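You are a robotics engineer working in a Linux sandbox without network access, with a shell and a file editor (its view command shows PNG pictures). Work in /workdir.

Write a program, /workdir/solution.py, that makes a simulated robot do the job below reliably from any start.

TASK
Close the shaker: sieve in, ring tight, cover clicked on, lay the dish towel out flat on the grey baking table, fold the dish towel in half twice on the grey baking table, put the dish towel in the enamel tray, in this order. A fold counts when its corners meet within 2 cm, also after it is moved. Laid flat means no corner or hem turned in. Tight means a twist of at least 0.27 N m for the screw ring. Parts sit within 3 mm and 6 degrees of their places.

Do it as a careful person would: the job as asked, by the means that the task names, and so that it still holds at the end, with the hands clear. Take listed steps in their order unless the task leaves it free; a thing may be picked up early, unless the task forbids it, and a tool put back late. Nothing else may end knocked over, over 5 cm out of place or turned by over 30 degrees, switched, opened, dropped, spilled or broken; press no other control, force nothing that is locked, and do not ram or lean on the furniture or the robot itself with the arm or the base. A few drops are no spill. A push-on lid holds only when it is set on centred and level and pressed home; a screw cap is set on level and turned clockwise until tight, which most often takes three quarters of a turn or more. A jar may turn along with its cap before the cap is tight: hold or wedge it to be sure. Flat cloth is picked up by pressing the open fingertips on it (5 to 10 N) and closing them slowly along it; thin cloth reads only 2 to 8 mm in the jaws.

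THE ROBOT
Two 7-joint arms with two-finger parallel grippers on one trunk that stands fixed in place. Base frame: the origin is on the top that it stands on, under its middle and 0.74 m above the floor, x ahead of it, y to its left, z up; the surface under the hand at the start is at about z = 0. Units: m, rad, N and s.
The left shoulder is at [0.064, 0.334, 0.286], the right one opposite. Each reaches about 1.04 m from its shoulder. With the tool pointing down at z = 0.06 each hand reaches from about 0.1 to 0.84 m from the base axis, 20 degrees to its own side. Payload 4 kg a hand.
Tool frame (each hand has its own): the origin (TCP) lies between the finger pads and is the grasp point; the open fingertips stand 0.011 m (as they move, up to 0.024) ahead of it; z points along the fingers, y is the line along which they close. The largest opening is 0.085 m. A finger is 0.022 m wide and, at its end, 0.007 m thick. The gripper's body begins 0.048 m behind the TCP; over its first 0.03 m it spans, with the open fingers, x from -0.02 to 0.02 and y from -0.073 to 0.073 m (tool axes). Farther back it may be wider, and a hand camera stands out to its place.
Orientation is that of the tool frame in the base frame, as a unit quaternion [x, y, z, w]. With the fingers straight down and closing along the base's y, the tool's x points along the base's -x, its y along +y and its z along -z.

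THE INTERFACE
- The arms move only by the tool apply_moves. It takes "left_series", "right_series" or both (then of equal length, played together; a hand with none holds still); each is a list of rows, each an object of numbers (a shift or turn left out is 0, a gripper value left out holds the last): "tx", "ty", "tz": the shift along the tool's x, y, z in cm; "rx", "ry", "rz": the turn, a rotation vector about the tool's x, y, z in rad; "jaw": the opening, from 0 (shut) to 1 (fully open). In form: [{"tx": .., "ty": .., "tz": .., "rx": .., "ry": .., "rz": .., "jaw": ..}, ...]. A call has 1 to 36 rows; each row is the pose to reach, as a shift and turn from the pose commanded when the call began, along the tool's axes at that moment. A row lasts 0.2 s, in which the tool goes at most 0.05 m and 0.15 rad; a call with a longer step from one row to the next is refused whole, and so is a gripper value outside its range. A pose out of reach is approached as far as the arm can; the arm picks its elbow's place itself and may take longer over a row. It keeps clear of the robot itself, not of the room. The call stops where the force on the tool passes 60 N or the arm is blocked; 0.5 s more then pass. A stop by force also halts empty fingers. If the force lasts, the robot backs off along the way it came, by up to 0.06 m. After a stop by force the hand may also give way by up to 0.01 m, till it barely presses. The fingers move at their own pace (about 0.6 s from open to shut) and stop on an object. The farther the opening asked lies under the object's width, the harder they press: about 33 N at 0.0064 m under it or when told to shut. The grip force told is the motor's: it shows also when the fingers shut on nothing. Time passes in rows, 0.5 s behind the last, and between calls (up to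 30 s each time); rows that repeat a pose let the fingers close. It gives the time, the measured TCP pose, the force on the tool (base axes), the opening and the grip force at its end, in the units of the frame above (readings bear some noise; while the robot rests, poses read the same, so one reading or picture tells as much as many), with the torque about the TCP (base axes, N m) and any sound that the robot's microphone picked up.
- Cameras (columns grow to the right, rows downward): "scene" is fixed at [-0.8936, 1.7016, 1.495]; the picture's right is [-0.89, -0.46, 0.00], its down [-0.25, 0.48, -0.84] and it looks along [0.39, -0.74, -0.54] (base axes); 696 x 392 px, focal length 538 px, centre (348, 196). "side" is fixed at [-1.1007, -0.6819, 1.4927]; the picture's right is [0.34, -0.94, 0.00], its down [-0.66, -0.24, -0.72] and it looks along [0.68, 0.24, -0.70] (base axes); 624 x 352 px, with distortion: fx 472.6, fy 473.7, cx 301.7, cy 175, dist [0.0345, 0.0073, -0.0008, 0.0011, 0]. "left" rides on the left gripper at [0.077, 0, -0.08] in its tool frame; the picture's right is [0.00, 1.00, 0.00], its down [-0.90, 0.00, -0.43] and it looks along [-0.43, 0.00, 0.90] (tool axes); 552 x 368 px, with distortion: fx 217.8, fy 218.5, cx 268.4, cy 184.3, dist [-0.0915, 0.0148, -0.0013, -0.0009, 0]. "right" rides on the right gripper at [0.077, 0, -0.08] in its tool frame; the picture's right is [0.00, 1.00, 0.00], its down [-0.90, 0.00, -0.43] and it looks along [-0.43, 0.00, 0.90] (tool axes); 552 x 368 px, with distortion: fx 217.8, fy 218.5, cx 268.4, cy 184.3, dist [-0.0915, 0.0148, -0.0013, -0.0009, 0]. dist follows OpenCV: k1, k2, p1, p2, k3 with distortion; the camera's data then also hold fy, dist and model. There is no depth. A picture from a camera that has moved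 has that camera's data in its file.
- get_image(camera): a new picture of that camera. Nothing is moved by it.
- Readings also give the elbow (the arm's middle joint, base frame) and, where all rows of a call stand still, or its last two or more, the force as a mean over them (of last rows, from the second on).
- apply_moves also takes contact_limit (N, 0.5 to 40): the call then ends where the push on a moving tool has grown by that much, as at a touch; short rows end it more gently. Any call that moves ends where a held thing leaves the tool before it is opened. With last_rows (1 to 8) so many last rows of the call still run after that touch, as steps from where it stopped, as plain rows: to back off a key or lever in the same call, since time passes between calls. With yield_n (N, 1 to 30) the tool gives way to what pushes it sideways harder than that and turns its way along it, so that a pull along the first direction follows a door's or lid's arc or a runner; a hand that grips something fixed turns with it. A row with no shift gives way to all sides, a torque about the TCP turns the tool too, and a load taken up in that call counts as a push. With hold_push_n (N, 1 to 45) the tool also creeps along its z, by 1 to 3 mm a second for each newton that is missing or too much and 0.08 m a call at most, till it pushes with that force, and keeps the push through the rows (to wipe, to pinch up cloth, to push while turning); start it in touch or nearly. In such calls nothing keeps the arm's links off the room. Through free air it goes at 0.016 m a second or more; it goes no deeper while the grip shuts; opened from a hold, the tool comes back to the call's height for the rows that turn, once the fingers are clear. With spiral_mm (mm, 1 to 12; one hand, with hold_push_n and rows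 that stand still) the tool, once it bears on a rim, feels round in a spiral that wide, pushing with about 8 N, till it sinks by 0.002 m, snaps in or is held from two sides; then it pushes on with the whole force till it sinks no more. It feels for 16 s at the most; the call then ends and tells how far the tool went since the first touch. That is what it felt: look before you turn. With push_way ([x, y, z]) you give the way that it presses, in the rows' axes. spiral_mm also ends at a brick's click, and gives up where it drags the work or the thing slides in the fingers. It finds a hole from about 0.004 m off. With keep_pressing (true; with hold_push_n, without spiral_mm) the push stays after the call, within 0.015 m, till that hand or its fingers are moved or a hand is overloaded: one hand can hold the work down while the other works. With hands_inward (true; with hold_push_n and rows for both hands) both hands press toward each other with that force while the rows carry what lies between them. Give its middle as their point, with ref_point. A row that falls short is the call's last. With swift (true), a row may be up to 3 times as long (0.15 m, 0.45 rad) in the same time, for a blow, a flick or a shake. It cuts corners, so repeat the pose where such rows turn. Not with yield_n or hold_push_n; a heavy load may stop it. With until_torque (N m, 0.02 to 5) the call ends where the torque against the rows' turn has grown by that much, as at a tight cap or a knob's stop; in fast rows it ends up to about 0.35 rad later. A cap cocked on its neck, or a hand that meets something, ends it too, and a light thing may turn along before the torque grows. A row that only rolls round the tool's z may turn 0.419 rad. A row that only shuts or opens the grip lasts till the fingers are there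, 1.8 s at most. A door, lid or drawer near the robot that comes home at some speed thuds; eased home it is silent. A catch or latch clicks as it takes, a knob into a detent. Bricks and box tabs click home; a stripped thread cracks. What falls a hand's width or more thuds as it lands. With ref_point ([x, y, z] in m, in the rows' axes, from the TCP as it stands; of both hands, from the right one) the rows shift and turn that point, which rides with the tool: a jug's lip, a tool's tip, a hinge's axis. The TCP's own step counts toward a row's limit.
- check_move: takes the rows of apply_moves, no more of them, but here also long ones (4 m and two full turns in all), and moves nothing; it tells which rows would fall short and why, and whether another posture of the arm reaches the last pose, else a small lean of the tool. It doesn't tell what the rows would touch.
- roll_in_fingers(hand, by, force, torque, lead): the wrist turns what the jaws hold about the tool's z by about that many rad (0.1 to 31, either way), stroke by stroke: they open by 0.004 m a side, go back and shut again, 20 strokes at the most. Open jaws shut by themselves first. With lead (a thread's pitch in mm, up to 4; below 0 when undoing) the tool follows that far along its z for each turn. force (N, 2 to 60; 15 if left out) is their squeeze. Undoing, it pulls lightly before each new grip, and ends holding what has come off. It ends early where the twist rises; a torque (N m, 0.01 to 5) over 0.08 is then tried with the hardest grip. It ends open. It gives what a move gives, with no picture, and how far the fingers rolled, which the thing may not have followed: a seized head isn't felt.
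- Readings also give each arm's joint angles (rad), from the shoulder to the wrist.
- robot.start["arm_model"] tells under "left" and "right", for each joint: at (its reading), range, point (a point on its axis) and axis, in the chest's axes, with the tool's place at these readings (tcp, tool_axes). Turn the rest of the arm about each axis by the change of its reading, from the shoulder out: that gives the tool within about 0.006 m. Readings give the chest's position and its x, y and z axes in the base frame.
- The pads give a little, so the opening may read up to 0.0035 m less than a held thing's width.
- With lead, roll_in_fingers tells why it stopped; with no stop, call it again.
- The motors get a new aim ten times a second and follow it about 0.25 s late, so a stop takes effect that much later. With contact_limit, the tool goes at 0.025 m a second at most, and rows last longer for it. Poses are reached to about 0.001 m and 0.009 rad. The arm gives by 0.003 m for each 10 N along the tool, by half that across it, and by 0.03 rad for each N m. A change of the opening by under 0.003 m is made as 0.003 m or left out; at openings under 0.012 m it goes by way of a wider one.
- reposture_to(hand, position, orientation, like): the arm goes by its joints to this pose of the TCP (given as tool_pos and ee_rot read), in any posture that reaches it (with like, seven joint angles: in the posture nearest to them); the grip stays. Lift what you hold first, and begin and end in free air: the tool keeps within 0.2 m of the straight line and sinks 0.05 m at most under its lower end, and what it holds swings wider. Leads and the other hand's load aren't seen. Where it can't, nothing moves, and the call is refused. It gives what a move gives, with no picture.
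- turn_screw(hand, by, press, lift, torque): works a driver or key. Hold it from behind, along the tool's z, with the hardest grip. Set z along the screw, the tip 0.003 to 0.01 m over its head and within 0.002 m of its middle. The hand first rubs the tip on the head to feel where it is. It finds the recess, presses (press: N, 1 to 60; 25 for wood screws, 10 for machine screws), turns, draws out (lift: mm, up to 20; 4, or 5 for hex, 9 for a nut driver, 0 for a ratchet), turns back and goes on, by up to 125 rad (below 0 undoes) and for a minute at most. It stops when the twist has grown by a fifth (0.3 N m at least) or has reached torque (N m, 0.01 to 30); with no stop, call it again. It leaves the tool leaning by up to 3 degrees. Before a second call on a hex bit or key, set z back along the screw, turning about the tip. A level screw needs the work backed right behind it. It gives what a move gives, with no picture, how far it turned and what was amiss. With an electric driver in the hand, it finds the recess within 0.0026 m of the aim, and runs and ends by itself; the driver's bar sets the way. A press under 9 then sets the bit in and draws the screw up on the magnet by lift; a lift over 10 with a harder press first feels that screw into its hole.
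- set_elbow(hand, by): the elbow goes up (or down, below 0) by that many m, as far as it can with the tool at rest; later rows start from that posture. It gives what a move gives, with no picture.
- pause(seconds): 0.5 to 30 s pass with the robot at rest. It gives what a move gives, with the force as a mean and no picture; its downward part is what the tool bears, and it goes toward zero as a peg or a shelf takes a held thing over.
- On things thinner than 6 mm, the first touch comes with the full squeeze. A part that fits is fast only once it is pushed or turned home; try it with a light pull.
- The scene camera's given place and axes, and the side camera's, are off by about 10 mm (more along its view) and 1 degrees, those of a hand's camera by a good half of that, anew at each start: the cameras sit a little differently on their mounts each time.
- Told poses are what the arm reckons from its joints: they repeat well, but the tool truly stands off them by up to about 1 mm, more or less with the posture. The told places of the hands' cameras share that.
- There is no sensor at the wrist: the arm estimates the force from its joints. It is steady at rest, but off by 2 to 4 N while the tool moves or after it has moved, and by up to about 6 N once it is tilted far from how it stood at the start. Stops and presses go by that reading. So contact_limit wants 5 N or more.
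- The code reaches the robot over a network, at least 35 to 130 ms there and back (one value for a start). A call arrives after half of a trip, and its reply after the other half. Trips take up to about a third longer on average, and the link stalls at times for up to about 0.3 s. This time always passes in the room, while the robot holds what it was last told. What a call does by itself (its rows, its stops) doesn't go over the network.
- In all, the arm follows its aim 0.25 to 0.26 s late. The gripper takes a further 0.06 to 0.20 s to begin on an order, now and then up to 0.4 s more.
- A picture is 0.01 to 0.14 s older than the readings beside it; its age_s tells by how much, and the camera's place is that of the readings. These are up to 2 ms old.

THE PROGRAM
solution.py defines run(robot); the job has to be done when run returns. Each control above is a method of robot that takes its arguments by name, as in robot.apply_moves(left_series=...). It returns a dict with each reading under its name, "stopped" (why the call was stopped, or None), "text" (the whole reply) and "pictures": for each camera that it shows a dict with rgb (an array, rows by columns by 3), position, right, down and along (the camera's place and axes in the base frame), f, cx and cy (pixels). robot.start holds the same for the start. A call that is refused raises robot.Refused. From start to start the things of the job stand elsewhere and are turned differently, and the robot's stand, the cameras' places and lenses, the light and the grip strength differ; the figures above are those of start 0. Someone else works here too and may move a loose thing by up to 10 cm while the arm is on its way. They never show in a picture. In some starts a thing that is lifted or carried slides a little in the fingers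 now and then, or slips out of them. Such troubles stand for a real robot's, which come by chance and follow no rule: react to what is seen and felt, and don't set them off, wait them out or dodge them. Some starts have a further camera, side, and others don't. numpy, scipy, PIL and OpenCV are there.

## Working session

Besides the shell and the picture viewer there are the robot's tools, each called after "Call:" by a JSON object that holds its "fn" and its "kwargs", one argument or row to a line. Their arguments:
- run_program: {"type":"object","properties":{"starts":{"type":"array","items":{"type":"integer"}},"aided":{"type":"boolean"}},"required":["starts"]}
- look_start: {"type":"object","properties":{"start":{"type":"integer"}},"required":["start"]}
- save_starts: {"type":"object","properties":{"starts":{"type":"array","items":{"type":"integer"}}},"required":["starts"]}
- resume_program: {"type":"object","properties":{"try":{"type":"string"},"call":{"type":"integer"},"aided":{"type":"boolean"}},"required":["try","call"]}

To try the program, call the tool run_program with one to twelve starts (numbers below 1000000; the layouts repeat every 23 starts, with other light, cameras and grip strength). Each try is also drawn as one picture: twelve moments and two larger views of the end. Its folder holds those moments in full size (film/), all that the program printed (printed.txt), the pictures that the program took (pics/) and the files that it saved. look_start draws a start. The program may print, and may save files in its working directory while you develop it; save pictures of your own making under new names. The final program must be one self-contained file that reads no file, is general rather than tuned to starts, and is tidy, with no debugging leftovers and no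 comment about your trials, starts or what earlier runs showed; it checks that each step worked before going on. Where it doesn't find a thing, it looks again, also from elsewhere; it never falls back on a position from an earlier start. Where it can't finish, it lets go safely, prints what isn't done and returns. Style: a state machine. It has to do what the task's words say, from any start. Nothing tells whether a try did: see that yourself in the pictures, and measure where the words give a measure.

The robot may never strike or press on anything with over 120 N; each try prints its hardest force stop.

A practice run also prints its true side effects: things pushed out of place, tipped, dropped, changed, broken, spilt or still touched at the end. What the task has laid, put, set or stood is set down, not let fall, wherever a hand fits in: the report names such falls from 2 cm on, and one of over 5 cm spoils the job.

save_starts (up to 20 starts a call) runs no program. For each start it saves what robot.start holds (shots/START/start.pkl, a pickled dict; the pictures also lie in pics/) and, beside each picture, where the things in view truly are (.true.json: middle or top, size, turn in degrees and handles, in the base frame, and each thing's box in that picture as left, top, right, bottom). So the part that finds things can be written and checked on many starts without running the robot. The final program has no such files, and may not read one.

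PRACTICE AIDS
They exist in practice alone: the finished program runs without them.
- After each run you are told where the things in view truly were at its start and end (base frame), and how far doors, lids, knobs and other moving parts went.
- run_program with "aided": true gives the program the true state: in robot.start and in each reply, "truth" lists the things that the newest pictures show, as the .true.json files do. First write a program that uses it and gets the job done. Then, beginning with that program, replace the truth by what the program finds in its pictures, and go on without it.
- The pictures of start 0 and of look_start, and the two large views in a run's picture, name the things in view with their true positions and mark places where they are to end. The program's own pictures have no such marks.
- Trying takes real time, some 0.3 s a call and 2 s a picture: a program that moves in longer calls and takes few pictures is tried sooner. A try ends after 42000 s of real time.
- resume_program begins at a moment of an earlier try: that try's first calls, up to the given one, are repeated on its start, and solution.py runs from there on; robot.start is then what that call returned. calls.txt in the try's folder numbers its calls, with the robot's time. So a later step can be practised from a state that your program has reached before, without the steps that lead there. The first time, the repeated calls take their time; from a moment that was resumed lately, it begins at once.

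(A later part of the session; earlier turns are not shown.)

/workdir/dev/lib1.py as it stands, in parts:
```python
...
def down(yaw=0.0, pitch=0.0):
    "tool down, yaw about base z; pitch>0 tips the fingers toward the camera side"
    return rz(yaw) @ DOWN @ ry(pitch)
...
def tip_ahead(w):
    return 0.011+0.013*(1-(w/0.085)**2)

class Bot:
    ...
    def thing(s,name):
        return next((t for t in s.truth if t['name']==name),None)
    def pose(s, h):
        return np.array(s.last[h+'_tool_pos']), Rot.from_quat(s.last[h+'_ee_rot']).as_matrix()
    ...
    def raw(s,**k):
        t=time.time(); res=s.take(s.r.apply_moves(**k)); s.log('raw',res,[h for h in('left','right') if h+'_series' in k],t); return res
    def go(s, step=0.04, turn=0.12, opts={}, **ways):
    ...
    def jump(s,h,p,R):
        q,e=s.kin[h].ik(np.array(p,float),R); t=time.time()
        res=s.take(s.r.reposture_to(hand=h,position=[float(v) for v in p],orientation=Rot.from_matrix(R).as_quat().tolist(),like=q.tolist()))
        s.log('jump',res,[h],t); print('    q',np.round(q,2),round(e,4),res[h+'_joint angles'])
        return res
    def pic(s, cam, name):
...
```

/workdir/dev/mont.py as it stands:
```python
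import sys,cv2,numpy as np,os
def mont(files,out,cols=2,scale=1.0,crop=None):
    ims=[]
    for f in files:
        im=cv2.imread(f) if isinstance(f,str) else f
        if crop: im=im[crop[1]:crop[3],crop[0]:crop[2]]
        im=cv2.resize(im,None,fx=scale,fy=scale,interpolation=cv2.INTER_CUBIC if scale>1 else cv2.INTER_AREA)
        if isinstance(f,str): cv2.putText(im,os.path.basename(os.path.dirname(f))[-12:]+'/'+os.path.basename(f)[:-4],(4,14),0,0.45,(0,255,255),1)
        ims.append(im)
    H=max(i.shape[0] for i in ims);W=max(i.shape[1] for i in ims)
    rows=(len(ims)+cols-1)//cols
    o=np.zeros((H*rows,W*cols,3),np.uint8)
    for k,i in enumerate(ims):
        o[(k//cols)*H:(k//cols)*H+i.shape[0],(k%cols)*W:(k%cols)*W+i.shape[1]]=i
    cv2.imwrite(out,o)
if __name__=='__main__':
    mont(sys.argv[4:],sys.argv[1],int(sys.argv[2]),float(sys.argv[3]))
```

Call:
{"fn": "run_program", "kwargs": {
  "starts": [0],
  "aided": true
}}

```text
start 0: the program ran to its end; ended at 35 s after 16 calls; force stops 0; side effects: dish towel is still touched; picture: runs/004_start0/film.png
truly, at the start (base frame, m): sieve top middle [0.218, 0.227, 0.022], turned -108.0 degrees; screw ring middle [0.04, 0.197, 0.02], turned 28.0 degrees; dust cover middle [0.08, 0.115, 0.019], turned -90.0 degrees; dish towel middle [0.241, -0.214, 0.027], its own corners [[0.339, -0.291, 0.001], [0.203, -0.223, 0.001], [0.115, -0.237, 0.003], [0.339, -0.244, 0.043]], 16% lying open; grey baking table top [0.33, -0.23, 0.0], turned 90.0 degrees; towel tray top [0.156, -0.574, 0.004], turned -103.0 degrees; enamel tray middle [0.156, -0.574, 0.014], turned -103.0 degrees
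truly, at the end (base frame, m): sieve top middle [0.218, 0.227, 0.022], turned -108.0 degrees; screw ring middle [0.04, 0.197, 0.02], turned 28.0 degrees; dust cover middle [0.08, 0.115, 0.019], turned -90.0 degrees; dish towel middle [0.323, -0.201, 0.124], its own corners [[0.362, -0.2, 0.391], [0.271, -0.223, 0.001], [0.232, -0.229, 0.009], [0.357, -0.285, 0.109]], 16% lying open; towel tray top [0.156, -0.574, 0.004], turned -103.0 degrees; shaker can middle [0.195, 0.125, 0.055], turned -90.0 degrees; small drying board middle [0.135, 0.16, 0.006], turned -90.0 degrees
0.023, 2.178, -0.005, 0.899, -0.159]
jump t=20.1 real 18.0  ('l', [0.4215, -0.1052, 0.1084], [0.6, 0.1, -2.0], 0.0851, 0.0)
    q [ 0.34  1.16  0.04  1.51  1.78 -1.49 -0.45] 0.0 [0.325, 1.162, 0.012, 1.517, 1.794, -1.464, -0.463]
pic a0 real 1.4 {'centre': [0.241, -0.214, 0.027], 'top_z': 0.088, 'own_corners': [[0.339, -0.291, 0.001], [0.203, -0.223, 0.001], [0.115, -0.237, 0.003], [0.339, -0.244, 0.043]], 'lies_open': 0.16}
pic a1 real 0.9 {'centre': [0.241, -0.214, 0.027], 'top_z': 0.088, 'own_corners': [[0.339, -0.291, 0.001], [0.203, -0.223, 0.001], [0.115, -0.237, 0.003], [0.339, -0.244, 0.043]], 'lies_open': 0.16}
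move t=22.0 real 5.6  ('r', [0.3295, -0.2843, 0.0289], [-0.4, 0.9, 0.8], 0.0403, 0.0)
raw t=23.8 real 10.0  ('r', [0.3297, -0.2844, 0.0245], [-1.1, -0.2, 5.9], 0.0408, 0.5)
raw t=31.3 real 55.0  ('r', [0.33, -0.2844, 0.0262], [-0.5, -0.4, 6.6], 0.0024, 5.1)
pic a2 real 1.4 {'centre': [0.241, -0.219, 0.026], 'top_z': 0.082, 'own_corners': [[0.34, -0.286, 0.0], [0.202, -0.223, 0.001], [0.115, -0.236, 0.004], [0.34, -0.261, 0.034]], 'lies_open': 0.15}
pic a3 real 1.2 {'centre': [0.241, -0.219, 0.026], 'top_z': 0.082, 'own_corners': [[0.34, -0.286, 0.0], [0.202, -0.223, 0.001], [0.115, -0.236, 0.004], [0.34, -0.261, 0.034]], 'lies_open': 0.15}
move t=32.2 real 4.9  ('r', [0.3292, -0.2838, 0.058], [-0.1, 0.4, 0.7], 0.0024, 5.3)
pic a4 real 1.0 {'centre': [0.241, -0.218, 0.027], 'top_z': 0.084, 'own_corners': [[0.34, -0.284, 0.03], [0.202, -0.223, 0.001], [0.115, -0.236, 0.005], [0.343, -0.254, 0.044]], 'lies_open': 0.16}
pic a5 real 1.1 {'centre': [0.241, -0.218, 0.027], 'top_z': 0.084, 'own_corners': [[0.34, -0.284, 0.03], [0.202, -0.223, 0.001], [0.116, -0.236, 0.005], [0.343, -0.254, 0.044]], 'lies_open': 0.16}
move t=35.0 real 17.7  ('l', [0.4255, 0.1026, 0.2524], [-0.5, 1.3, -2.2], 0.0851, 0.0) ('r', [0.3512, -0.1983, 0.4189], [-0.8, 0.5, 0.2], 0.0024, 5.1)
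pic a6 real 1.2 {'centre': [0.322, -0.2, 0.124], 'top_z': 0.404, 'own_corners': [[0.362, -0.199, 0.391], [0.271, -0.223, 0.001], [0.233, -0.226, 0.011], [0.337, -0.275, 0.108]], 'lies_open': 0.15}
pic a7 real 1.1 {'centre': [0.322, -0.201, 0.124], 'top_z': 0.404, 'own_corners': [[0.362, -0.199, 0.391], [0.271, -0.223, 0.001], [0.232, -0.229, 0.01], [0.345, -0.279, 0.109]], 'lies_open': 0.16}
pic a8 real 1.5 {'centre': [0.323, -0.201, 0.124], 'top_z': 0.404, 'own_corners': [[0.362, -0.199, 0.391], [0.271, -0.223, 0.001], [0.232, -0.229, 0.009], [0.353, -0.283, 0.109]], 'lies_open': 0.16}
```

```bash
cd /workdir; ls runs; head -5 runs/004_start0/printed.txt; python3 dev/mont.py v/m.png 3 1.0 runs/004_start0/a{0,1,2,3,4,5,6,7,8}.png
```

```text
003_start0
004_start0
jump t=7.7 real 11.5  ('r', [0.3297, -0.2831, 0.2002], [-0.9, -0.6, -0.2], 0.0851, 0.0)
    q [ 0.17  0.07  0.    2.18 -0.    0.9  -0.17] 0.0 [0.187, 0.066, 0.023, 2.178, -0.005, 0.899, -0.159]
jump t=20.1 real 18.0  ('l', [0.4215, -0.1052, 0.1084], [0.6, 0.1, -2.0], 0.0851, 0.0)
    q [ 0.34  1.16  0.04  1.51  1.78 -1.49 -0.45] 0.0 [0.325, 1.162, 0.012, 1.517, 1.794, -1.464, -0.463]
pic a0 real 1.4 {'centre': [0.241, -0.214, 0.027], 'top_z': 0.088, 'own_corners': [[0.339, -0.291, 0.001], [0.203, -0.223, 0.001], [0.115, -0.237, 0.003], [0.339, -0.244, 0.043]], 'lies_open': 0.16}
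```

View /workdir/v/m.png

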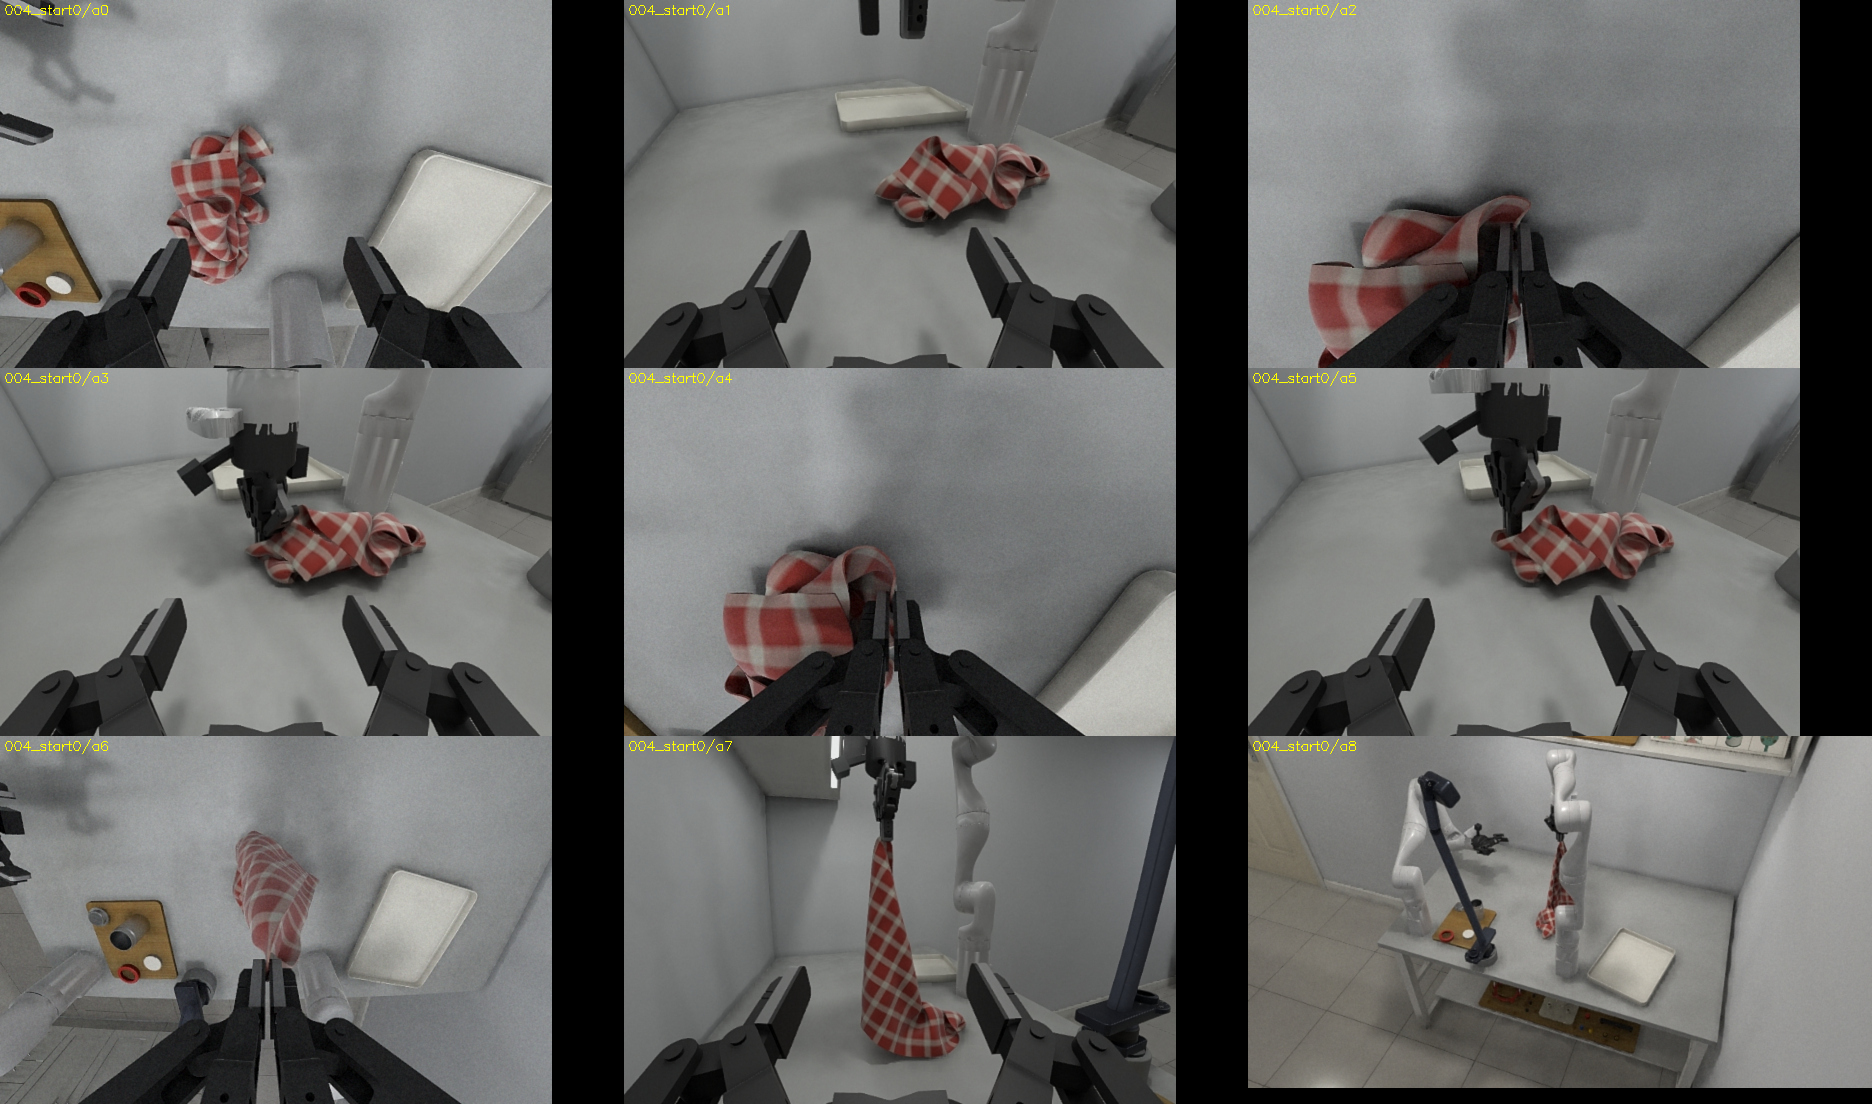

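```bash
cd /workdir; cat > dev/geo.py <<'E'
import numpy as np, cv2, pickle
def KD(p):
    K=np.array([[p['f'],0,p['cx']],[0,p.get('fy',p['f']),p['cy']],[0,0,1.]]); D=np.array(p.get('dist',np.zeros(5)),float)
    return K,D
def axes(p): return np.column_stack([p['right'],p['down'],p['along']])
def ray(p,uv):
    K,D=KD(p); n=cv2.undistortPoints(np.array(uv,float).reshape(-1,1,2),K,D).reshape(-1,2)
    d=np.c_[n,np.ones(len(n))]@axes(p).T
    return d/np.linalg.norm(d,axis=1)[:,None]
def proj(p,X):
    K,D=KD(p); c=(np.array(X,float).reshape(-1,3)-p['position'])@axes(p)
    return cv2.projectPoints(c,np.zeros(3),np.zeros(3),K,D)[0].reshape(-1,2)
def tri(obs):
    A=np.zeros((3,3));b=np.zeros(3)
    for p,uv in obs:
        d=ray(p,uv)[0]; M=np.eye(3)-np.outer(d,d); A+=M; b+=M@p['position']
    return np.linalg.solve(A,b)
def onz(p,uv,z):
    d=ray(p,uv); return p['position']+d*((z-p['position'][2])/d[:,2])[:,None]
E
python3 - <<'E'
import sys; sys.path.insert(0,'dev')
from geo import *
def P(i,c): return pickle.load(open(f'shots/{i}/start.pkl','rb'))['pictures'][c]
def S(p,u,v): 
    h,w=p['rgb'].shape[:2]; return (p,[u*w/624,v*h/352])
print('cupboard front-left-bottom',tri([S(P(3,'side'),149,435-352),S(P(12,'scene'),194,40),S(P(19,'scene'),781-624,790-704),S(P(13,'scene'),863-624,62),S(P(16,'scene'),856-624,424-352)]))
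print('mast top',tri([S(P(3,'side'),326,403-352),S(P(12,'scene'),244,18),S(P(19,'scene'),956-624,756-704),S(P(13,'scene'),975-624,48),S(P(16,'scene'),973-624,414-352)]))
print('mast knee',tri([S(P(12,'scene'),241,66),S(P(19,'scene'),961-624,792-704),S(P(13,'scene'),979-624,72),S(P(16,'scene'),977-624,440-352)]))
print('mast foot',tri([S(P(12,'scene'),254,190),S(P(19,'scene'),932-624,902-704),S(P(13,'scene'),955-624,183),S(P(16,'scene'),947-624,547-352)]))
import json
for i in range(0,23):
    s=pickle.load(open(f'shots/{i}/start.pkl','rb'))
    for c in('left','right'):
        p=s['pictures'][c]
        from scipy.spatial.transform import Rotation as Rot
        R=Rot.from_quat(s[c+'_ee_rot']).as_matrix()
        print(i,c,p['rgb'].shape,p['f'],p.get('fy'),p['cx'],p['cy'],p.get('dist'),np.round(R.T@(p['position']-s[c+'_tool_pos']),3),np.round(R.T@p['along'],3)) if c=='left' or i<3 else 0
E
```

```text
cupboard front-left-bottom [0.42892572 0.4497061  0.76529842]
mast top [-0.11312182 -0.0315208   0.84732196]
mast knee [-0.13675808 -0.01746311  0.69595403]
mast foot [ 0.00617158 -0.00225182  0.11031576]
0 left (368, 552, 3) 217.8 218.5 268.4 184.3 [-0.0915  0.0148 -0.0013 -0.0009  0.    ] [ 0.077  0.    -0.081] [-0.431  0.001  0.902]
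0 right (368, 552, 3) 217.8 218.5 268.4 184.3 [-0.0915  0.0148 -0.0013 -0.0009  0.    ] [ 0.077 -0.001 -0.079] [-0.431  0.001  0.902]
1 left (368, 552, 3) 217.8 218.5 268.4 184.3 [-0.0915  0.0148 -0.0013 -0.0009  0.    ] [ 0.077  0.    -0.081] [-0.429  0.001  0.903]
1 right (368, 552, 3) 217.8 218.5 268.4 184.3 [-0.0915  0.0148 -0.0013 -0.0009  0.    ] [ 0.077 -0.001 -0.079] [-0.428  0.001  0.904]
2 left (368, 552, 3) 217.8 218.5 268.4 184.3 [-0.0915  0.0148 -0.0013 -0.0009  0.    ] [ 0.077 -0.001 -0.081] [-0.433  0.001  0.901]
2 right (368, 552, 3) 217.8 218.5 268.4 184.3 [-0.0915  0.0148 -0.0013 -0.0009  0.    ] [ 0.077  0.    -0.08 ] [-0.433  0.     0.902]
3 left (368, 552, 3) 217.8 218.5 268.4 184.3 [-0.0915  0.0148 -0.0013 -0.0009  0.    ] [ 0.077  0.    -0.081] [-0.431  0.003  0.902]
4 left (368, 552, 3) 217.8 218.5 268.4 184.3 [-0.0915  0.0148 -0.0013 -0.0009  0.    ] [ 0.077 -0.    -0.081] [-0.432 -0.001  0.902]
5 left (368, 552, 3) 217.8 218.5 268.4 184.3 [-0.0915  0.0148 -0.0013 -0.0009  0.    ] [ 0.078 -0.    -0.081] [-0.429  0.001  0.903]
6 left (368, 552, 3) 217.8 218.5 268.4 184.3 [-0.0915  0.0148 -0.0013 -0.0009  0.    ] [ 0.077 -0.001 -0.081] [-0.43   0.     0.903]
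7 left (368, 552, 3) 217.8 218.5 268.4 184.3 [-0.0915  0.0148 -0.0013 -0.0009  0.    ] [ 0.078 -0.    -0.081] [-0.43  -0.     0.903]
8 left (368, 552, 3) 217.8 218.5 268.4 184.3 [-0.0915  0.0148 -0.0013 -0.0009  0.    ] [ 0.077 -0.    -0.081] [-0.431 -0.001  0.902]
9 left (368, 552, 3) 217.8 218.5 268.4 184.3 [-0.0915  0.0148 -0.0013 -0.0009  0.    ] [ 0.076 -0.    -0.081] [-0.431 -0.001  0.903]
10 left (368, 552, 3) 217.8 218.5 268.4 184.3 [-0.0915  0.0148 -0.0013 -0.0009  0.    ] [ 0.077  0.001 -0.081] [-0.431 -0.001  0.903]
11 left (368, 552, 3) 217.8 218.5 268.4 184.3 [-0.0915  0.0148 -0.0013 -0.0009  0.    ] [ 0.077  0.    -0.081] [-0.43  -0.001  0.903]
12 left (368, 552, 3) 217.8 218.5 268.4 184.3 [-0.0915  0.0148 -0.0013 -0.0009  0.    ] [ 0.077  0.    -0.081] [-0.431  0.002  0.903]
13 left (368, 552, 3) 217.8 218.5 268.4 184.3 [-0.0915  0.0148 -0.0013 -0.0009  0.    ] [ 0.077 -0.    -0.081] [-0.431 -0.     0.902]
14 left (368, 552, 3) 217.8 218.5 268.4 184.3 [-0.0915  0.0148 -0.0013 -0.0009  0.    ] [ 0.077 -0.001 -0.081] [-0.429 -0.     0.903]
15 left (368, 552, 3) 217.8 218.5 268.4 184.3 [-0.0915  0.0148 -0.0013 -0.0009  0.    ] [ 0.077 -0.001 -0.081] [-0.431  0.002  0.902]
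16 left (368, 552, 3) 217.8 218.5 268.4 184.3 [-0.0915  0.0148 -0.0013 -0.0009  0.    ] [ 0.077 -0.    -0.081] [-0.429 -0.     0.903]
17 left (368, 552, 3) 217.8 218.5 268.4 184.3 [-0.0915  0.0148 -0.0013 -0.0009  0.    ] [ 0.077 -0.    -0.081] [-0.432  0.     0.902]
18 left (368, 552, 3) 217.8 218.5 268.4 184.3 [-0.0915  0.0148 -0.0013 -0.0009  0.    ] [ 0.077  0.001 -0.081] [-0.43   0.     0.903]
19 left (368, 552, 3) 217.8 218.5 268.4 184.3 [-0.0915  0.0148 -0.0013 -0.0009  0.    ] [ 0.077 -0.    -0.081] [-0.431  0.002  0.903]
20 left (368, 552, 3) 217.8 218.5 268.4 184.3 [-0.0915  0.0148 -0.0013 -0.0009  0.    ] [ 0.075  0.    -0.078] [-0.43   0.001  0.903]
21 left (368, 552, 3) 217.8 218.5 268.4 184.3 [-0.0915  0.0148 -0.0013 -0.0009  0.    ] [ 0.077 -0.    -0.081] [-0.428  0.     0.904]
22 left (368, 552, 3) 217.8 218.5 268.4 184.3 [-0.0915  0.0148 -0.0013 -0.0009  0.    ] [ 0.077  0.    -0.081] [-0.43  -0.     0.903]
```

```bash
cd /workdir; python3 - <<'E'
import pickle
for i in range(0,23):
    s=pickle.load(open(f'shots/{i}/start.pkl','rb'))
    print(i,s['left_joint angles'],s['right_joint angles'])
E
cat dev/lib1.py > solution.py; cat >> solution.py <<'E'
PI=math.pi
SH={'left':np.array([0.06,0.33]),'right':np.array([0.06,-0.33])}
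def nat(h,p,tilt=0.0,turn=0.0):
    az=math.atan2(p[1]-SH[h][1],p[0]-SH[h][0])
    return down(az+PI+turn,tilt)
def N(h,p,tilt=0.0,turn=0.0,jaw=None,n=1): return (p,nat(h,p,tilt,turn),jaw,n)
def natyaw(h,p,yaw):
    az=math.atan2(p[1]-SH[h][1],p[0]-SH[h][0])+PI
    return az+((yaw-az+PI/2)%PI-PI/2)
def corners(b): return np.array(b.thing('dish towel')['own_corners'])
def pinch(b,w=0.04,push=7,n=3,**spots):
    S={h:(np.array(v[0]),down(natyaw(h,v[0],v[1]))) for h,v in spots.items()}
    b.go(**{h:[([*xy,0.09],R,w/0.085)] for h,(xy,R) in S.items()})
    b.go(**{h:[([*xy,tip_ahead(w)+0.006],R,w/0.085)] for h,(xy,R) in S.items()})
    b.raw(**{h+'_series':[{}]*3+[{'jaw':w/0.085*(1-i/n)} for i in range(1,n+1)] for h in S},hold_push_n=push)
def run(robot):
    b=Bot(robot)
    oc=corners(b); m=np.array(b.thing('dish towel')['centre'])
    c=oc[0]; d=(m-c)[:2]; d/=np.linalg.norm(d)
    g=c[:2]+d*0.03+np.array([d[1],-d[0]])*0.02
    b.jump('left',[0.45,0.25,0.3],nat('left',[0.45,0.25]))
    b.jump('right',[g[0],g[1],0.25],nat('right',g))
    b.pic('right','a0')
    pinch(b,w=0.06,right=(g,math.atan2(d[1],d[0])))
    b.go(right=[([*g,0.25],None),N('right',[0.38,0.0,0.60],1.1)],left=[N('left',[0.42,0.3,0.25],0.5,-1.2)])
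    b.raw(right_series=[{}]*4)
    b.pic('left','a1')
    b.go(right=[N('right',[0.40,-0.08,0.52],0.8),N('right',[0.42,-0.38,0.36],0.3)],left=[N('left',[0.45,0.0,0.3],0.44,-0.6)])
    b.pic('left','a2')
    oc=corners(b); k=np.argmax(oc[:,1]); A=oc[k]; print('A',k)
    d=b.pose('right')[0][:2]-A[:2]; d/=np.linalg.norm(d)
    pinch(b,left=(A[:2]+d*0.018,math.atan2(d[1],d[0])))
    b.pic('left','a3')
    b.go(right=[N('right',[0.42,-0.30,0.06],0.0),(None,None,1.0,3),N('right',[0.40,-0.45,0.25],0.3,0.8)])
    b.go(left=[([*A[:2],0.25],None),N('left',[0.38,-0.05,0.62],1.1)],right=[N('right',[0.42,-0.4,0.25],0.5,1.2)])
    b.raw(left_series=[{}]*4)
    b.pic('right','a4')
    b.go(left=[N('left',[0.40,0.03,0.54],0.8),N('left',[0.42,0.33,0.36],0.3)],right=[N('right',[0.45,-0.05,0.3],0.44,0.6)])
    b.pic('right','a5')
    oc=corners(b); k=(k+2)%4; C=oc[k]
    d=b.pose('left')[0][:2]-C[:2]; d/=np.linalg.norm(d)
    pinch(b,right=(C[:2]+d*0.018,math.atan2(d[1],d[0])))
    b.pic('right','a6')
    b.go(left=[N('left',[0.45,0.245,0.36])],right=[([*C[:2],0.1],None),N('right',[0.45,-0.245,0.36])])
    b.pic('right','a7');b.pic('side','a8')
E
```

```text
0 [0.73, 0.553, 0.026, 0.843, -0.014, 1.745, 2.433] [0.401, 0.251, 1.018, 1.695, -0.22, 1.318, -2.482]
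1 [0.784, 0.614, 0.059, 0.737, -0.035, 1.792, 2.398] [-0.283, 0.026, 0.208, 1.653, -0.007, 1.461, -2.651]
2 [0.641, 0.511, -0.087, 0.918, 0.042, 1.714, 2.433] [1.871, -0.773, 1.185, 1.815, 0.707, 1.651, 2.395]
3 [0.585, 0.778, -0.182, 0.682, 0.127, 1.688, 2.438] [0.178, 0.239, 0.733, 1.684, -0.168, 1.283, -2.553]
4 [0.649, 0.892, -0.281, 0.508, 0.22, 1.758, 2.354] [-0.346, 0.436, 0.396, 1.408, -0.169, 1.33, -2.393]
5 [0.56, 0.759, -0.202, 0.791, 0.14, 1.602, 2.438] [0.005, 0.297, 0.731, 1.401, -0.197, 1.518, -2.428]
6 [0.611, 0.557, -0.222, 0.918, 0.117, 1.679, 2.354] [-0.398, 0.469, 0.424, 1.363, -0.192, 1.349, -2.318]
7 [0.614, 0.85, -0.274, 0.641, 0.206, 1.669, 2.363] [-0.124, 0.389, 0.574, 1.487, -0.215, 1.328, -2.426]
8 [0.569, 0.791, -0.262, 0.649, 0.187, 1.716, 2.414] [0.077, 0.094, 0.506, 1.689, -0.045, 1.368, -2.705]
9 [0.831, 0.646, 0.056, 0.929, -0.033, 1.567, 2.356] [-0.047, 0.117, 0.585, 1.593, -0.065, 1.45, -2.506]
10 [0.77, 0.557, 0.091, 0.915, -0.049, 1.672, 2.443] [-0.058, 0.094, 0.536, 1.525, -0.047, 1.536, -2.55]
11 [0.579, 0.759, -0.157, 0.805, 0.108, 1.583, 2.45] [-0.026, 0.304, 0.653, 1.574, -0.188, 1.326, -2.436]
12 [0.724, 0.667, -0.208, 0.735, 0.129, 1.749, 2.276] [0.885, 0.339, 1.623, 1.691, -0.34, 1.475, -2.365]
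13 [0.607, 0.799, -0.173, 0.71, 0.124, 1.639, 2.421] [-0.511, 0.323, 0.255, 1.501, -0.082, 1.328, -2.367]
14 [0.833, 0.665, 0.047, 1.063, -0.028, 1.415, 2.349] [0.525, 0.297, 1.161, 1.449, -0.271, 1.571, -2.52]
15 [0.836, 0.653, 0.058, 0.899, -0.035, 1.59, 2.351] [-0.017, 0.073, 0.55, 1.581, -0.038, 1.499, -2.574]
16 [0.599, 0.525, -0.192, 0.941, 0.096, 1.682, 2.388] [-0.19, 0.517, 0.616, 1.325, -0.291, 1.388, -2.344]
17 [0.684, 0.785, 0.063, 0.733, -0.047, 1.623, 2.498] [0.278, 0.367, 0.979, 1.356, -0.302, 1.574, -2.471]
18 [0.625, 0.862, -0.276, 0.611, 0.209, 1.684, 2.358] [-0.454, 0.426, 0.447, 1.26, -0.18, 1.491, -2.264]
19 [0.611, 0.799, -0.175, 0.677, 0.124, 1.672, 2.424] [-0.033, 0.4, 0.672, 1.443, -0.248, 1.386, -2.429]
20 [0.845, 0.648, 0.089, 0.991, -0.054, 1.506, 2.368] [-0.024, 0.148, 0.564, 1.634, -0.08, 1.384, -2.543]
21 [0.803, 0.588, 0.122, 0.848, -0.066, 1.71, 2.429] [0.22, 0.222, 0.709, 1.731, -0.152, 1.244, -2.616]
22 [0.592, 0.538, -0.225, 0.97, 0.115, 1.642, 2.365] [0.454, 0.356, 0.974, 1.649, -0.305, 1.3, -2.567]
```

Call:
{"fn": "run_program", "kwargs": {
  "starts": [0,2,7,10],
  "aided": true
}}

```text
start 0: the program ran to its end; ended at 65 s after 28 calls; force stops 0; side effects: dish towel is still touched; picture: runs/005_start0/film.png
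truly, at the start (base frame, m): sieve top middle [0.218, 0.227, 0.022], turned -108.0 degrees; screw ring middle [0.04, 0.197, 0.02], turned 28.0 degrees; dust cover middle [0.08, 0.115, 0.019], turned -90.0 degrees; dish towel middle [0.241, -0.214, 0.027], its own corners [[0.339, -0.291, 0.001], [0.203, -0.223, 0.001], [0.115, -0.237, 0.003], [0.339, -0.244, 0.043]], 16% lying open; grey baking table top [0.33, -0.23, 0.0], turned 90.0 degrees; towel tray top [0.156, -0.574, 0.004], turned -103.0 degrees; enamel tray middle [0.156, -0.574, 0.014], turned -103.0 degrees
truly, at the end (base frame, m): sieve top middle [0.218, 0.227, 0.022], turned -108.0 degrees; screw ring middle [0.04, 0.197, 0.02], turned 28.0 degrees; dust cover middle [0.08, 0.115, 0.019], turned -90.0 degrees; dish towel middle [0.452, 0.311, 0.144], its own corners [[0.455, 0.253, 0.003], [0.416, 0.333, 0.28], [0.386, 0.347, 0.115], [0.443, 0.156, 0.005]], 14% lying open; grey baking table top [0.33, -0.23, 0.0], turned 90.0 degrees; towel tray top [0.156, -0.574, 0.004], turned -103.0 degrees; shaker can middle [0.195, 0.125, 0.055], turned -90.0 degrees; small drying board middle [0.135, 0.16, 0.006], turned -90.0 degrees
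203, 0.001], [0.464, -0.177, 0.001], [0.388, -0.283, 0.156]], 'lies_open': 0.17}
move t=48.0 real 94.6  ('r', [0.4002, -0.4507, 0.2509], [0.3, 0.3, 0.2], 0.0851, 0.0)
move t=52.3 real 55.3  ('l', [0.3792, -0.052, 0.6171], [-0.8, 1.1, -2.0], 0.0035, 4.2) ('r', [0.4203, -0.3998, 0.2493], [-3.6, -0.5, -0.2], 0.0851, 0.1)
raw t=53.6 real 13.4  ('l', [0.3793, -0.0517, 0.6169], [-0.9, 1.1, -1.9], 0.0035, 3.7)
pic a4 real 1.7 {'centre': [0.402, -0.092, 0.419], 'top_z': 0.633, 'own_corners': [[0.457, -0.093, 0.221], [0.403, -0.064, 0.567], [0.411, -0.068, 0.392], [0.394, -0.092, 0.16]], 'lies_open': 0.1}
move t=57.5 real 43.6  ('l', [0.4198, 0.3305, 0.36], [-0.7, 0.3, 0.2], 0.0035, 3.6) ('r', [0.4498, -0.0508, 0.3016], [-0.5, 0.6, -0.4], 0.0851, 0.0)
pic a5 real 1.4 {'centre': [0.449, 0.305, 0.143], 'top_z': 0.355, 'own_corners': [[0.455, 0.253, 0.003], [0.416, 0.329, 0.283], [0.391, 0.34, 0.116], [0.443, 0.155, 0.005]], 'lies_open': 0.13}
move t=60.9 real 31.3  ('r', [0.4466, 0.239, 0.1096], [-0.5, -1.3, -0.1], 0.04, 0.0)
    | right hand out of reach, approached as far as the arm can: row 10 (row 10: the arm would meet the other arm; short by 0.037 m and 0.087 rad)
move t=61.7 real 7.6  ('r', [0.4466, 0.2389, 0.1087], [-0.3, -1.2, -0.3], 0.04, 0.1)
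    | right hand out of reach, approached as far as the arm can: row 1 (row 1: the arm would meet the other arm; short by 0.028 m and 0.035 rad)
raw t=64.2 real 31.2  ('r', [0.4466, 0.2395, 0.092], [-1.2, 0.1, 0.3], 0.0, 26.7)
pic a6 real 1.7 {'centre': [0.452, 0.311, 0.143], 'top_z': 0.355, 'own_corners': [[0.455, 0.253, 0.003], [0.416, 0.333, 0.28], [0.386, 0.347, 0.115], [0.443, 0.156, 0.005]], 'lies_open': 0.14}
move t=65.0 real 9.1  ('l', [0.4198, 0.3304, 0.36], [-0.8, 0.3, 0.2], 0.0035, 4.0) ('r', [0.4467, 0.2396, 0.0925], [-1.2, 0.0, 0.3], 0.0, 26.5)
    | left hand out of reach, approached as far as the arm can: row 1 (row 1: the arm would meet the other arm; short by 0.006 m and 0.017 rad)
    | right hand out of reach, approached as far as the arm can: row 1 (row 1: the arm would meet the other arm; short by 0.018 m and 0.0 rad)
pic a7 real 1.5 {'centre': [0.452, 0.311, 0.144], 'top_z': 0.355, 'own_corners': [[0.455, 0.253, 0.003], [0.416, 0.333, 0.28], [0.386, 0.347, 0.115], [0.443, 0.156, 0.005]], 'lies_open': 0.14}
pic a8 real 2.0 {'centre': [0.452, 0.311, 0.144], 'top_z': 0.355, 'own_corners': [[0.455, 0.253, 0.003], [0.416, 0.333, 0.28], [0.386, 0.347, 0.115], [0.443, 0.156, 0.005]], 'lies_open': 0.14}

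start 2: the program ran to its end; ended at 66 s after 28 calls; force stops 1, the hardest at 67 N; side effects: dish towel is still touched; picture: runs/005_start2/film.png
truly, at the start (base frame, m): sieve top middle [0.165, 0.235, 0.022], turned -178.0 degrees; screw ring middle [0.239, 0.202, 0.02], turned -97.0 degrees; dust cover middle [0.033, 0.177, 0.019], turned 113.0 degrees; dish towel middle [0.242, -0.225, 0.029], its own corners [[0.319, -0.31, 0.001], [0.211, -0.21, 0.001], [0.09, -0.17, 0.001], [0.323, -0.282, 0.038]], 16% lying open; grey baking table top [0.33, -0.23, 0.0], turned 90.0 degrees; towel tray top [0.171, -0.57, 0.004], turned -112.0 degrees; enamel tray middle [0.171, -0.57, 0.014], turned -112.0 degrees; shaker can middle [0.195, 0.125, 0.055], turned -90.0 degrees
truly, at the end (base frame, m): sieve top middle [0.165, 0.235, 0.022], turned -178.0 degrees; screw ring middle [0.239, 0.202, 0.02], turned -97.0 degrees; dust cover middle [0.033, 0.177, 0.019], turned 113.0 degrees; dish towel middle [0.439, 0.245, 0.072], its own corners [[0.562, 0.196, 0.001], [0.442, 0.246, 0.346], [0.372, 0.292, 0.023], [0.468, 0.047, 0.001]], 26% lying open; grey baking table top [0.33, -0.23, 0.0], turned 90.0 degrees; towel tray top [0.171, -0.57, 0.004], turned -112.0 degrees; shaker can middle [0.195, 0.125, 0.055], turned -90.0 degrees
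mit at 67 N (the readings are from after the stop) (hand on the other arm); the commanded pose is now the measured one
move t=52.8 real 68.3  ('l', [0.3789, -0.058, 0.6065], [-1.1, -13.2, -16.5], 0.0012, 35.6) ('r', [0.4214, -0.3934, 0.2576], [-0.1, 13.5, 13.7], 0.0035, 36.2)
    | stops so far: 1, the hardest at 67 N
raw t=54.2 real 18.5  ('l', [0.3789, -0.058, 0.6065], [-1.1, -13.2, -16.5], 0.0012, 35.8)
    | stops so far: 1, the hardest at 67 N
pic a4 real 1.6 {'centre': [0.395, -0.246, 0.323], 'top_z': 0.592, 'own_corners': [[0.444, -0.367, 0.25], [0.384, -0.064, 0.592], [0.375, -0.021, 0.258], [0.447, -0.368, 0.253]], 'lies_open': 0.18}
move t=57.9 real 54.9  ('l', [0.422, 0.3355, 0.37], [0.5, 0.8, 0.1], 0.0012, 36.2) ('r', [0.4504, -0.0552, 0.2853], [1.5, -1.5, 0.2], 0.0031, 36.1)
    | stops so far: 1, the hardest at 67 N
pic a5 real 2.0 {'centre': [0.427, 0.091, 0.216], 'top_z': 0.354, 'own_corners': [[0.465, -0.025, 0.276], [0.418, 0.335, 0.354], [0.439, 0.267, 0.02], [0.468, -0.024, 0.277]], 'lies_open': 0.2}
move t=59.7 real 21.0  ('r', [0.4646, -0.0135, 0.1208], [0.4, 0.9, 1.2], 0.0406, 0.0)
    | right hand out of reach, approached as far as the arm can: row 6 (row 6: joint 1 at its end (1 is at the shoulder); short by 0.033 m and 0.105 rad)
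    | stops so far: 1, the hardest at 67 N
move t=60.5 real 6.5  ('r', [0.4657, -0.0148, 0.1176], [0.2, 0.6, 1.2], 0.0406, 0.0)
    | right hand out of reach, approached as far as the arm can: row 1 (row 1: joint 1 at its end (1 is at the shoulder); short by 0.028 m and 0.035 rad)
    | stops so far: 1, the hardest at 67 N
raw t=62.8 real 25.8  ('r', [0.4658, -0.014, 0.107], [1.2, -0.1, 0.7], 0.0, 26.9)
    | stops so far: 1, the hardest at 67 N
pic a6 real 1.6 {'centre': [0.432, 0.274, 0.075], 'top_z': 0.354, 'own_corners': [[0.562, 0.196, 0.001], [0.418, 0.335, 0.354], [0.349, 0.37, 0.023], [0.468, 0.047, 0.001]], 'lies_open': 0.29}
move t=66.2 real 32.8  ('l', [0.4499, 0.2441, 0.3603], [-1.0, -0.3, -0.8], 0.0012, 35.7) ('r', [0.4507, -0.2437, 0.3606], [0.8, 0.6, 1.1], 0.0, 26.8)
    | stops so far: 1, the hardest at 67 N
pic a7 real 2.2 {'centre': [0.439, 0.244, 0.072], 'top_z': 0.346, 'own_corners': [[0.562, 0.196, 0.001], [0.442, 0.246, 0.346], [0.374, 0.291, 0.023], [0.468, 0.047, 0.001]], 'lies_open': 0.25}
pic a8 real 1.5 {'centre': [0.439, 0.245, 0.072], 'top_z': 0.346, 'own_corners': [[0.562, 0.196, 0.001], [0.442, 0.246, 0.346], [0.373, 0.292, 0.023], [0.468, 0.047, 0.001]], 'lies_open': 0.26}

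start 7: the program ran to its end; ended at 62 s after 28 calls; force stops 0; side effects: dish towel is still touched; picture: runs/005_start7/film.png
truly, at the start (base frame, m): sieve top middle [0.193, 0.221, 0.022], turned -117.0 degrees; screw ring middle [0.101, 0.219, 0.02], turned -133.0 degrees; dust cover middle [0.08, 0.115, 0.019], turned -90.0 degrees; dish towel middle [0.235, -0.193, 0.026], its own corners [[0.314, -0.284, 0.001], [0.196, -0.189, 0.001], [0.096, -0.183, 0.001], [0.328, -0.225, 0.034]], 16% lying open; grey baking table top [0.33, -0.23, 0.0], turned 90.0 degrees; towel tray top [0.185, -0.639, 0.004], turned -97.0 degrees; enamel tray middle [0.185, -0.639, 0.014], turned -97.0 degrees
truly, at the end (base frame, m): sieve top middle [0.193, 0.221, 0.022], turned -117.0 degrees; screw ring middle [0.101, 0.219, 0.02], turned -133.0 degrees; dust cover middle [0.08, 0.115, 0.019], turned -90.0 degrees; dish towel middle [0.441, -0.181, 0.12], its own corners [[0.434, -0.301, 0.307], [0.438, -0.06, 0.001], [0.487, -0.257, 0.001], [0.363, -0.272, 0.124]], 17% lying open; grey baking table top [0.33, -0.23, 0.0], turned 90.0 degrees; towel tray top [0.185, -0.639, 0.004], turned -97.0 degrees; shaker can middle [0.195, 0.125, 0.055], turned -90.0 degrees
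truly, parts that move: pink mailer front wall turns from 90 (shut) to 0 (open) degrees: 0 at the start, 0 to 0 on the way, 0 at the end; pink mailer right outer wall turns from 90 (shut) to 0 (open) degrees: -0 at the start, -0 to -0 on the way, -0 at the end; pink mailer back wall turns from 90 (shut) to 0 (open) degrees: -0 at the start, -0 to -0 on the way, -0 at the end; pink mailer right front ear turns from 90 (shut) to 0 (open) degrees: -0 at the start, -0 to -0 on the way, -0 at the end; pink mailer right back ear turns from 90 (shut) to 0 (open) degrees: 0 at the start, 0 to 0 on the way, 0 at the end; pink mailer left outer wall turns from 90 (shut) to 0 (open) degrees: 0 at the start, 0 to 0 on the way, 0 at the end; pink mailer right inner wall turns from 90 (shut) to 0 (open) degrees: 0 at the start, 0 to 0 on the way, 0 at the end; pink mailer left back ear turns from 90 (shut) to 0 (open) degrees: 0 at the start, 0 to 0 on the way, 0 at the end
2)
pic a3 real 2.1 {'centre': [0.377, -0.385, 0.237], 'top_z': 0.37, 'own_corners': [[0.455, -0.387, 0.357], [0.394, -0.403, 0.086], [0.337, -0.416, 0.001], [0.425, -0.38, 0.337]], 'lies_open': 0.08}
move t=41.1 real 27.8  ('r', [0.4202, -0.3743, 0.3366], [-1.1, 0.3, 3.1], 0.004, 40.7)
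    | right hand out of reach, approached as far as the arm can: row 1 (row 1: the arm would meet the other arm; short by 0.013 m and 0.017 rad)
move t=41.8 real 16.5  ('l', [0.4162, -0.2972, 0.1265], [-1.6, 0.9, -0.3], 0.0, 30.9) ('r', [0.4202, -0.3743, 0.3364], [-1.9, 0.0, 2.0], 0.004, 41.1)
    | left hand out of reach, approached as far as the arm can: row 1 (row 1: the arm would meet the other arm; short by 0.037 m and 0.0 rad)
    | right hand out of reach, approached as far as the arm can: row 1 (row 1: the arm would meet the other arm; short by 0.005 m and 0.052 rad)
raw t=43.2 real 28.4  ('l', [0.4162, -0.2972, 0.1265], [-1.7, 0.8, -0.2], 0.0, 30.5)
pic a4 real 2.0 {'centre': [0.374, -0.383, 0.213], 'top_z': 0.345, 'own_corners': [[0.454, -0.38, 0.331], [0.392, -0.395, 0.061], [0.338, -0.414, 0.002], [0.424, -0.374, 0.311]], 'lies_open': 0.09}
move t=48.5 real 99.3  ('l', [0.4178, 0.3301, 0.3609], [-0.7, -1.1, 0.1], 0.0, 30.6) ('r', [0.4502, -0.05, 0.3011], [-1.8, -0.2, 2.5], 0.004, 40.9)
pic a5 real 2.3 {'centre': [0.444, -0.094, 0.174], 'top_z': 0.307, 'own_corners': [[0.464, -0.016, 0.302], [0.464, -0.059, 0.023], [0.493, -0.235, 0.001], [0.451, -0.043, 0.277]], 'lies_open': 0.11}
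move t=50.3 real 21.5  ('r', [0.4609, -0.0416, 0.0896], [-2.1, -0.9, 2.8], 0.0399, 0.1)
move t=51.3 real 13.7  ('r', [0.4624, -0.0408, 0.0307], [-1.9, -1.2, 10.4], 0.0399, 1.0)
raw t=58.6 real 127.3  ('r', [0.4613, -0.0405, 0.0337], [-2.6, -0.7, 6.9], 0.0033, 4.4)
pic a6 real 2.8 {'centre': [0.451, -0.09, 0.013], 'top_z': 0.059, 'own_corners': [[0.497, -0.045, 0.031], [0.442, -0.058, 0.001], [0.489, -0.246, 0.001], [0.327, -0.19, 0.001]], 'lies_open': 0.2}
move t=62.2 real 47.1  ('l', [0.4506, 0.2447, 0.3599], [-0.9, 2.6, 0.3], 0.0, 31.0) ('r', [0.4522, -0.2455, 0.3598], [-2.1, -1.1, 1.6], 0.002, 40.9)
pic a7 real 1.4 {'centre': [0.44, -0.182, 0.12], 'top_z': 0.355, 'own_corners': [[0.434, -0.3, 0.307], [0.438, -0.06, 0.001], [0.487, -0.257, 0.001], [0.369, -0.289, 0.125]], 'lies_open': 0.17}
pic a8 real 1.6 {'centre': [0.441, -0.181, 0.12], 'top_z': 0.354, 'own_corners': [[0.434, -0.301, 0.306], [0.438, -0.06, 0.001], [0.487, -0.257, 0.001], [0.364, -0.277, 0.125]], 'lies_open': 0.17}

start 10: the program ran to its end; ended at 62 s after 28 calls; force stops 0; side effects: dish towel is still touched; picture: runs/005_start10/film.png
truly, at the start (base frame, m): sieve top middle [0.222, 0.224, 0.022], turned 30.0 degrees; screw ring middle [0.019, 0.167, 0.02], turned -67.0 degrees; dust cover middle [0.111, 0.092, 0.019], turned 29.0 degrees; dish towel middle [0.215, -0.18, 0.029], its own corners [[0.274, -0.283, 0.001], [0.179, -0.167, 0.001], [0.077, -0.135, 0.001], [0.304, -0.244, 0.036]], 16% lying open; grey baking table top [0.33, -0.23, 0.0], turned 90.0 degrees; towel tray top [0.129, -0.595, 0.004], turned -89.0 degrees; shaker can middle [0.195, 0.125, 0.055], turned -90.0 degrees
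truly, at the end (base frame, m): sieve top middle [0.222, 0.224, 0.022], turned 30.0 degrees; screw ring middle [0.019, 0.167, 0.02], turned -67.0 degrees; dust cover middle [0.111, 0.092, 0.019], turned 29.0 degrees; dish towel middle [0.444, -0.189, 0.099], its own corners [[0.476, -0.233, 0.35], [0.445, -0.138, 0.006], [0.37, -0.153, 0.001], [0.442, -0.177, 0.038]], 14% lying open; grey baking table top [0.33, -0.23, 0.0], turned 90.0 degrees; towel tray top [0.129, -0.595, 0.004], turned -89.0 degrees; shaker can middle [0.195, 0.125, 0.055], turned -90.0 degrees
truly, parts that move: pink mailer front wall turns from 90 (shut) to 0 (open) degrees: 0 at the start, 0 to 0 on the way, 0 at the end; pink mailer right outer wall turns from 90 (shut) to 0 (open) degrees: -0 at the start, -0 to -0 on the way, -0 at the end; pink mailer right front ear turns from 90 (shut) to 0 (open) degrees: -0 at the start, -0 to -0 on the way, -0 at the end; pink mailer back wall turns from 90 (shut) to 0 (open) degrees: -0 at the start, -0 to -0 on the way, -0 at the end; pink mailer right back ear turns from 90 (shut) to 0 (open) degrees: 0 at the start, 0 to 0 on the way, 0 at the end; pink mailer left front ear turns from 90 (shut) to 0 (open) degrees: -0 at the start, -0 to -0 on the way, -0 at the end; pink mailer left outer wall turns from 90 (shut) to 0 (open) degrees: 0 at the start, 0 to 0 on the way, 0 at the end; pink mailer left lid wing turns from 90 (shut) to 0 (open) degrees: 0 at the start, 0 to 0 on the way, 0 at the end
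w 1: the arm would meet the other arm; short by 0.036 m and 0.052 rad)
raw t=43.3 real 35.0  ('l', [0.3748, -0.3095, 0.1059], [-1.4, -0.9, 0.2], 0.0, 32.0)
pic a3 real 2.0 {'centre': [0.384, -0.392, 0.233], 'top_z': 0.378, 'own_corners': [[0.48, -0.422, 0.251], [0.367, -0.434, 0.105], [0.344, -0.356, 0.001], [0.438, -0.37, 0.327]], 'lies_open': 0.08}
move t=44.2 real 12.1  ('r', [0.4197, -0.3786, 0.357], [0.2, -0.3, 1.0], 0.0045, 40.1)
    | right hand out of reach, approached as far as the arm can: row 1 (row 1: the arm would meet the other arm; short by 0.036 m and 0.035 rad)
move t=45.6 real 26.2  ('l', [0.3653, -0.323, 0.1473], [-0.8, 0.7, -1.7], 0.0, 31.8) ('r', [0.4204, -0.3819, 0.345], [-0.4, 0.0, 3.0], 0.0048, 39.4)
    | left hand out of reach, approached as far as the arm can: row 2 (row 2: the arm would meet the other arm; short by 0.032 m and 0.0 rad)
raw t=47.0 real 25.8  ('l', [0.3656, -0.323, 0.1477], [-1.2, 0.7, -2.1], 0.0, 31.9)
pic a4 real 2.4 {'centre': [0.385, -0.395, 0.223], 'top_z': 0.363, 'own_corners': [[0.45, -0.416, 0.231], [0.373, -0.452, 0.094], [0.343, -0.358, 0.001], [0.439, -0.369, 0.315]], 'lies_open': 0.08}
move t=52.7 real 109.1  ('l', [0.421, 0.3307, 0.3597], [0.9, -0.9, 1.2], 0.0, 31.8) ('r', [0.449, -0.0497, 0.2994], [0.3, 0.7, 0.7], 0.0045, 39.1)
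pic a5 real 2.3 {'centre': [0.444, -0.089, 0.172], 'top_z': 0.314, 'own_corners': [[0.474, 0.012, 0.174], [0.461, -0.115, 0.041], [0.376, -0.162, 0.001], [0.446, -0.029, 0.266]], 'lies_open': 0.09}
move t=54.5 real 16.9  ('r', [0.4704, 0.0295, 0.0896], [-0.5, -0.5, -0.1], 0.0403, 0.1)
move t=55.5 real 4.0  ('r', [0.4713, 0.0298, 0.028], [-0.3, 2.2, -0.3], 0.0403, 0.0)
raw t=58.3 real 21.3  ('r', [0.4709, 0.0313, 0.0255], [-0.4, 2.8, 6.6], 0.0017, 39.8)
pic a6 real 2.1 {'centre': [0.439, -0.074, 0.02], 'top_z': 0.066, 'own_corners': [[0.466, 0.062, 0.018], [0.442, -0.106, 0.01], [0.377, -0.163, 0.001], [0.311, -0.049, 0.001]], 'lies_open': 0.21}
move t=62.0 real 48.0  ('l', [0.4503, 0.2458, 0.3595], [-1.9, -0.6, 0.3], 0.0, 32.0) ('r', [0.4494, -0.2454, 0.3576], [-0.6, 3.0, -0.7], 0.0017, 39.6)
pic a7 real 1.8 {'centre': [0.443, -0.189, 0.099], 'top_z': 0.35, 'own_corners': [[0.475, -0.233, 0.35], [0.445, -0.138, 0.006], [0.37, -0.153, 0.001], [0.44, -0.179, 0.037]], 'lies_open': 0.14}
pic a8 real 2.1 {'centre': [0.444, -0.189, 0.099], 'top_z': 0.35, 'own_corners': [[0.476, -0.233, 0.35], [0.445, -0.138, 0.006], [0.37, -0.153, 0.001], [0.442, -0.179, 0.038]], 'lies_open': 0.14}
```

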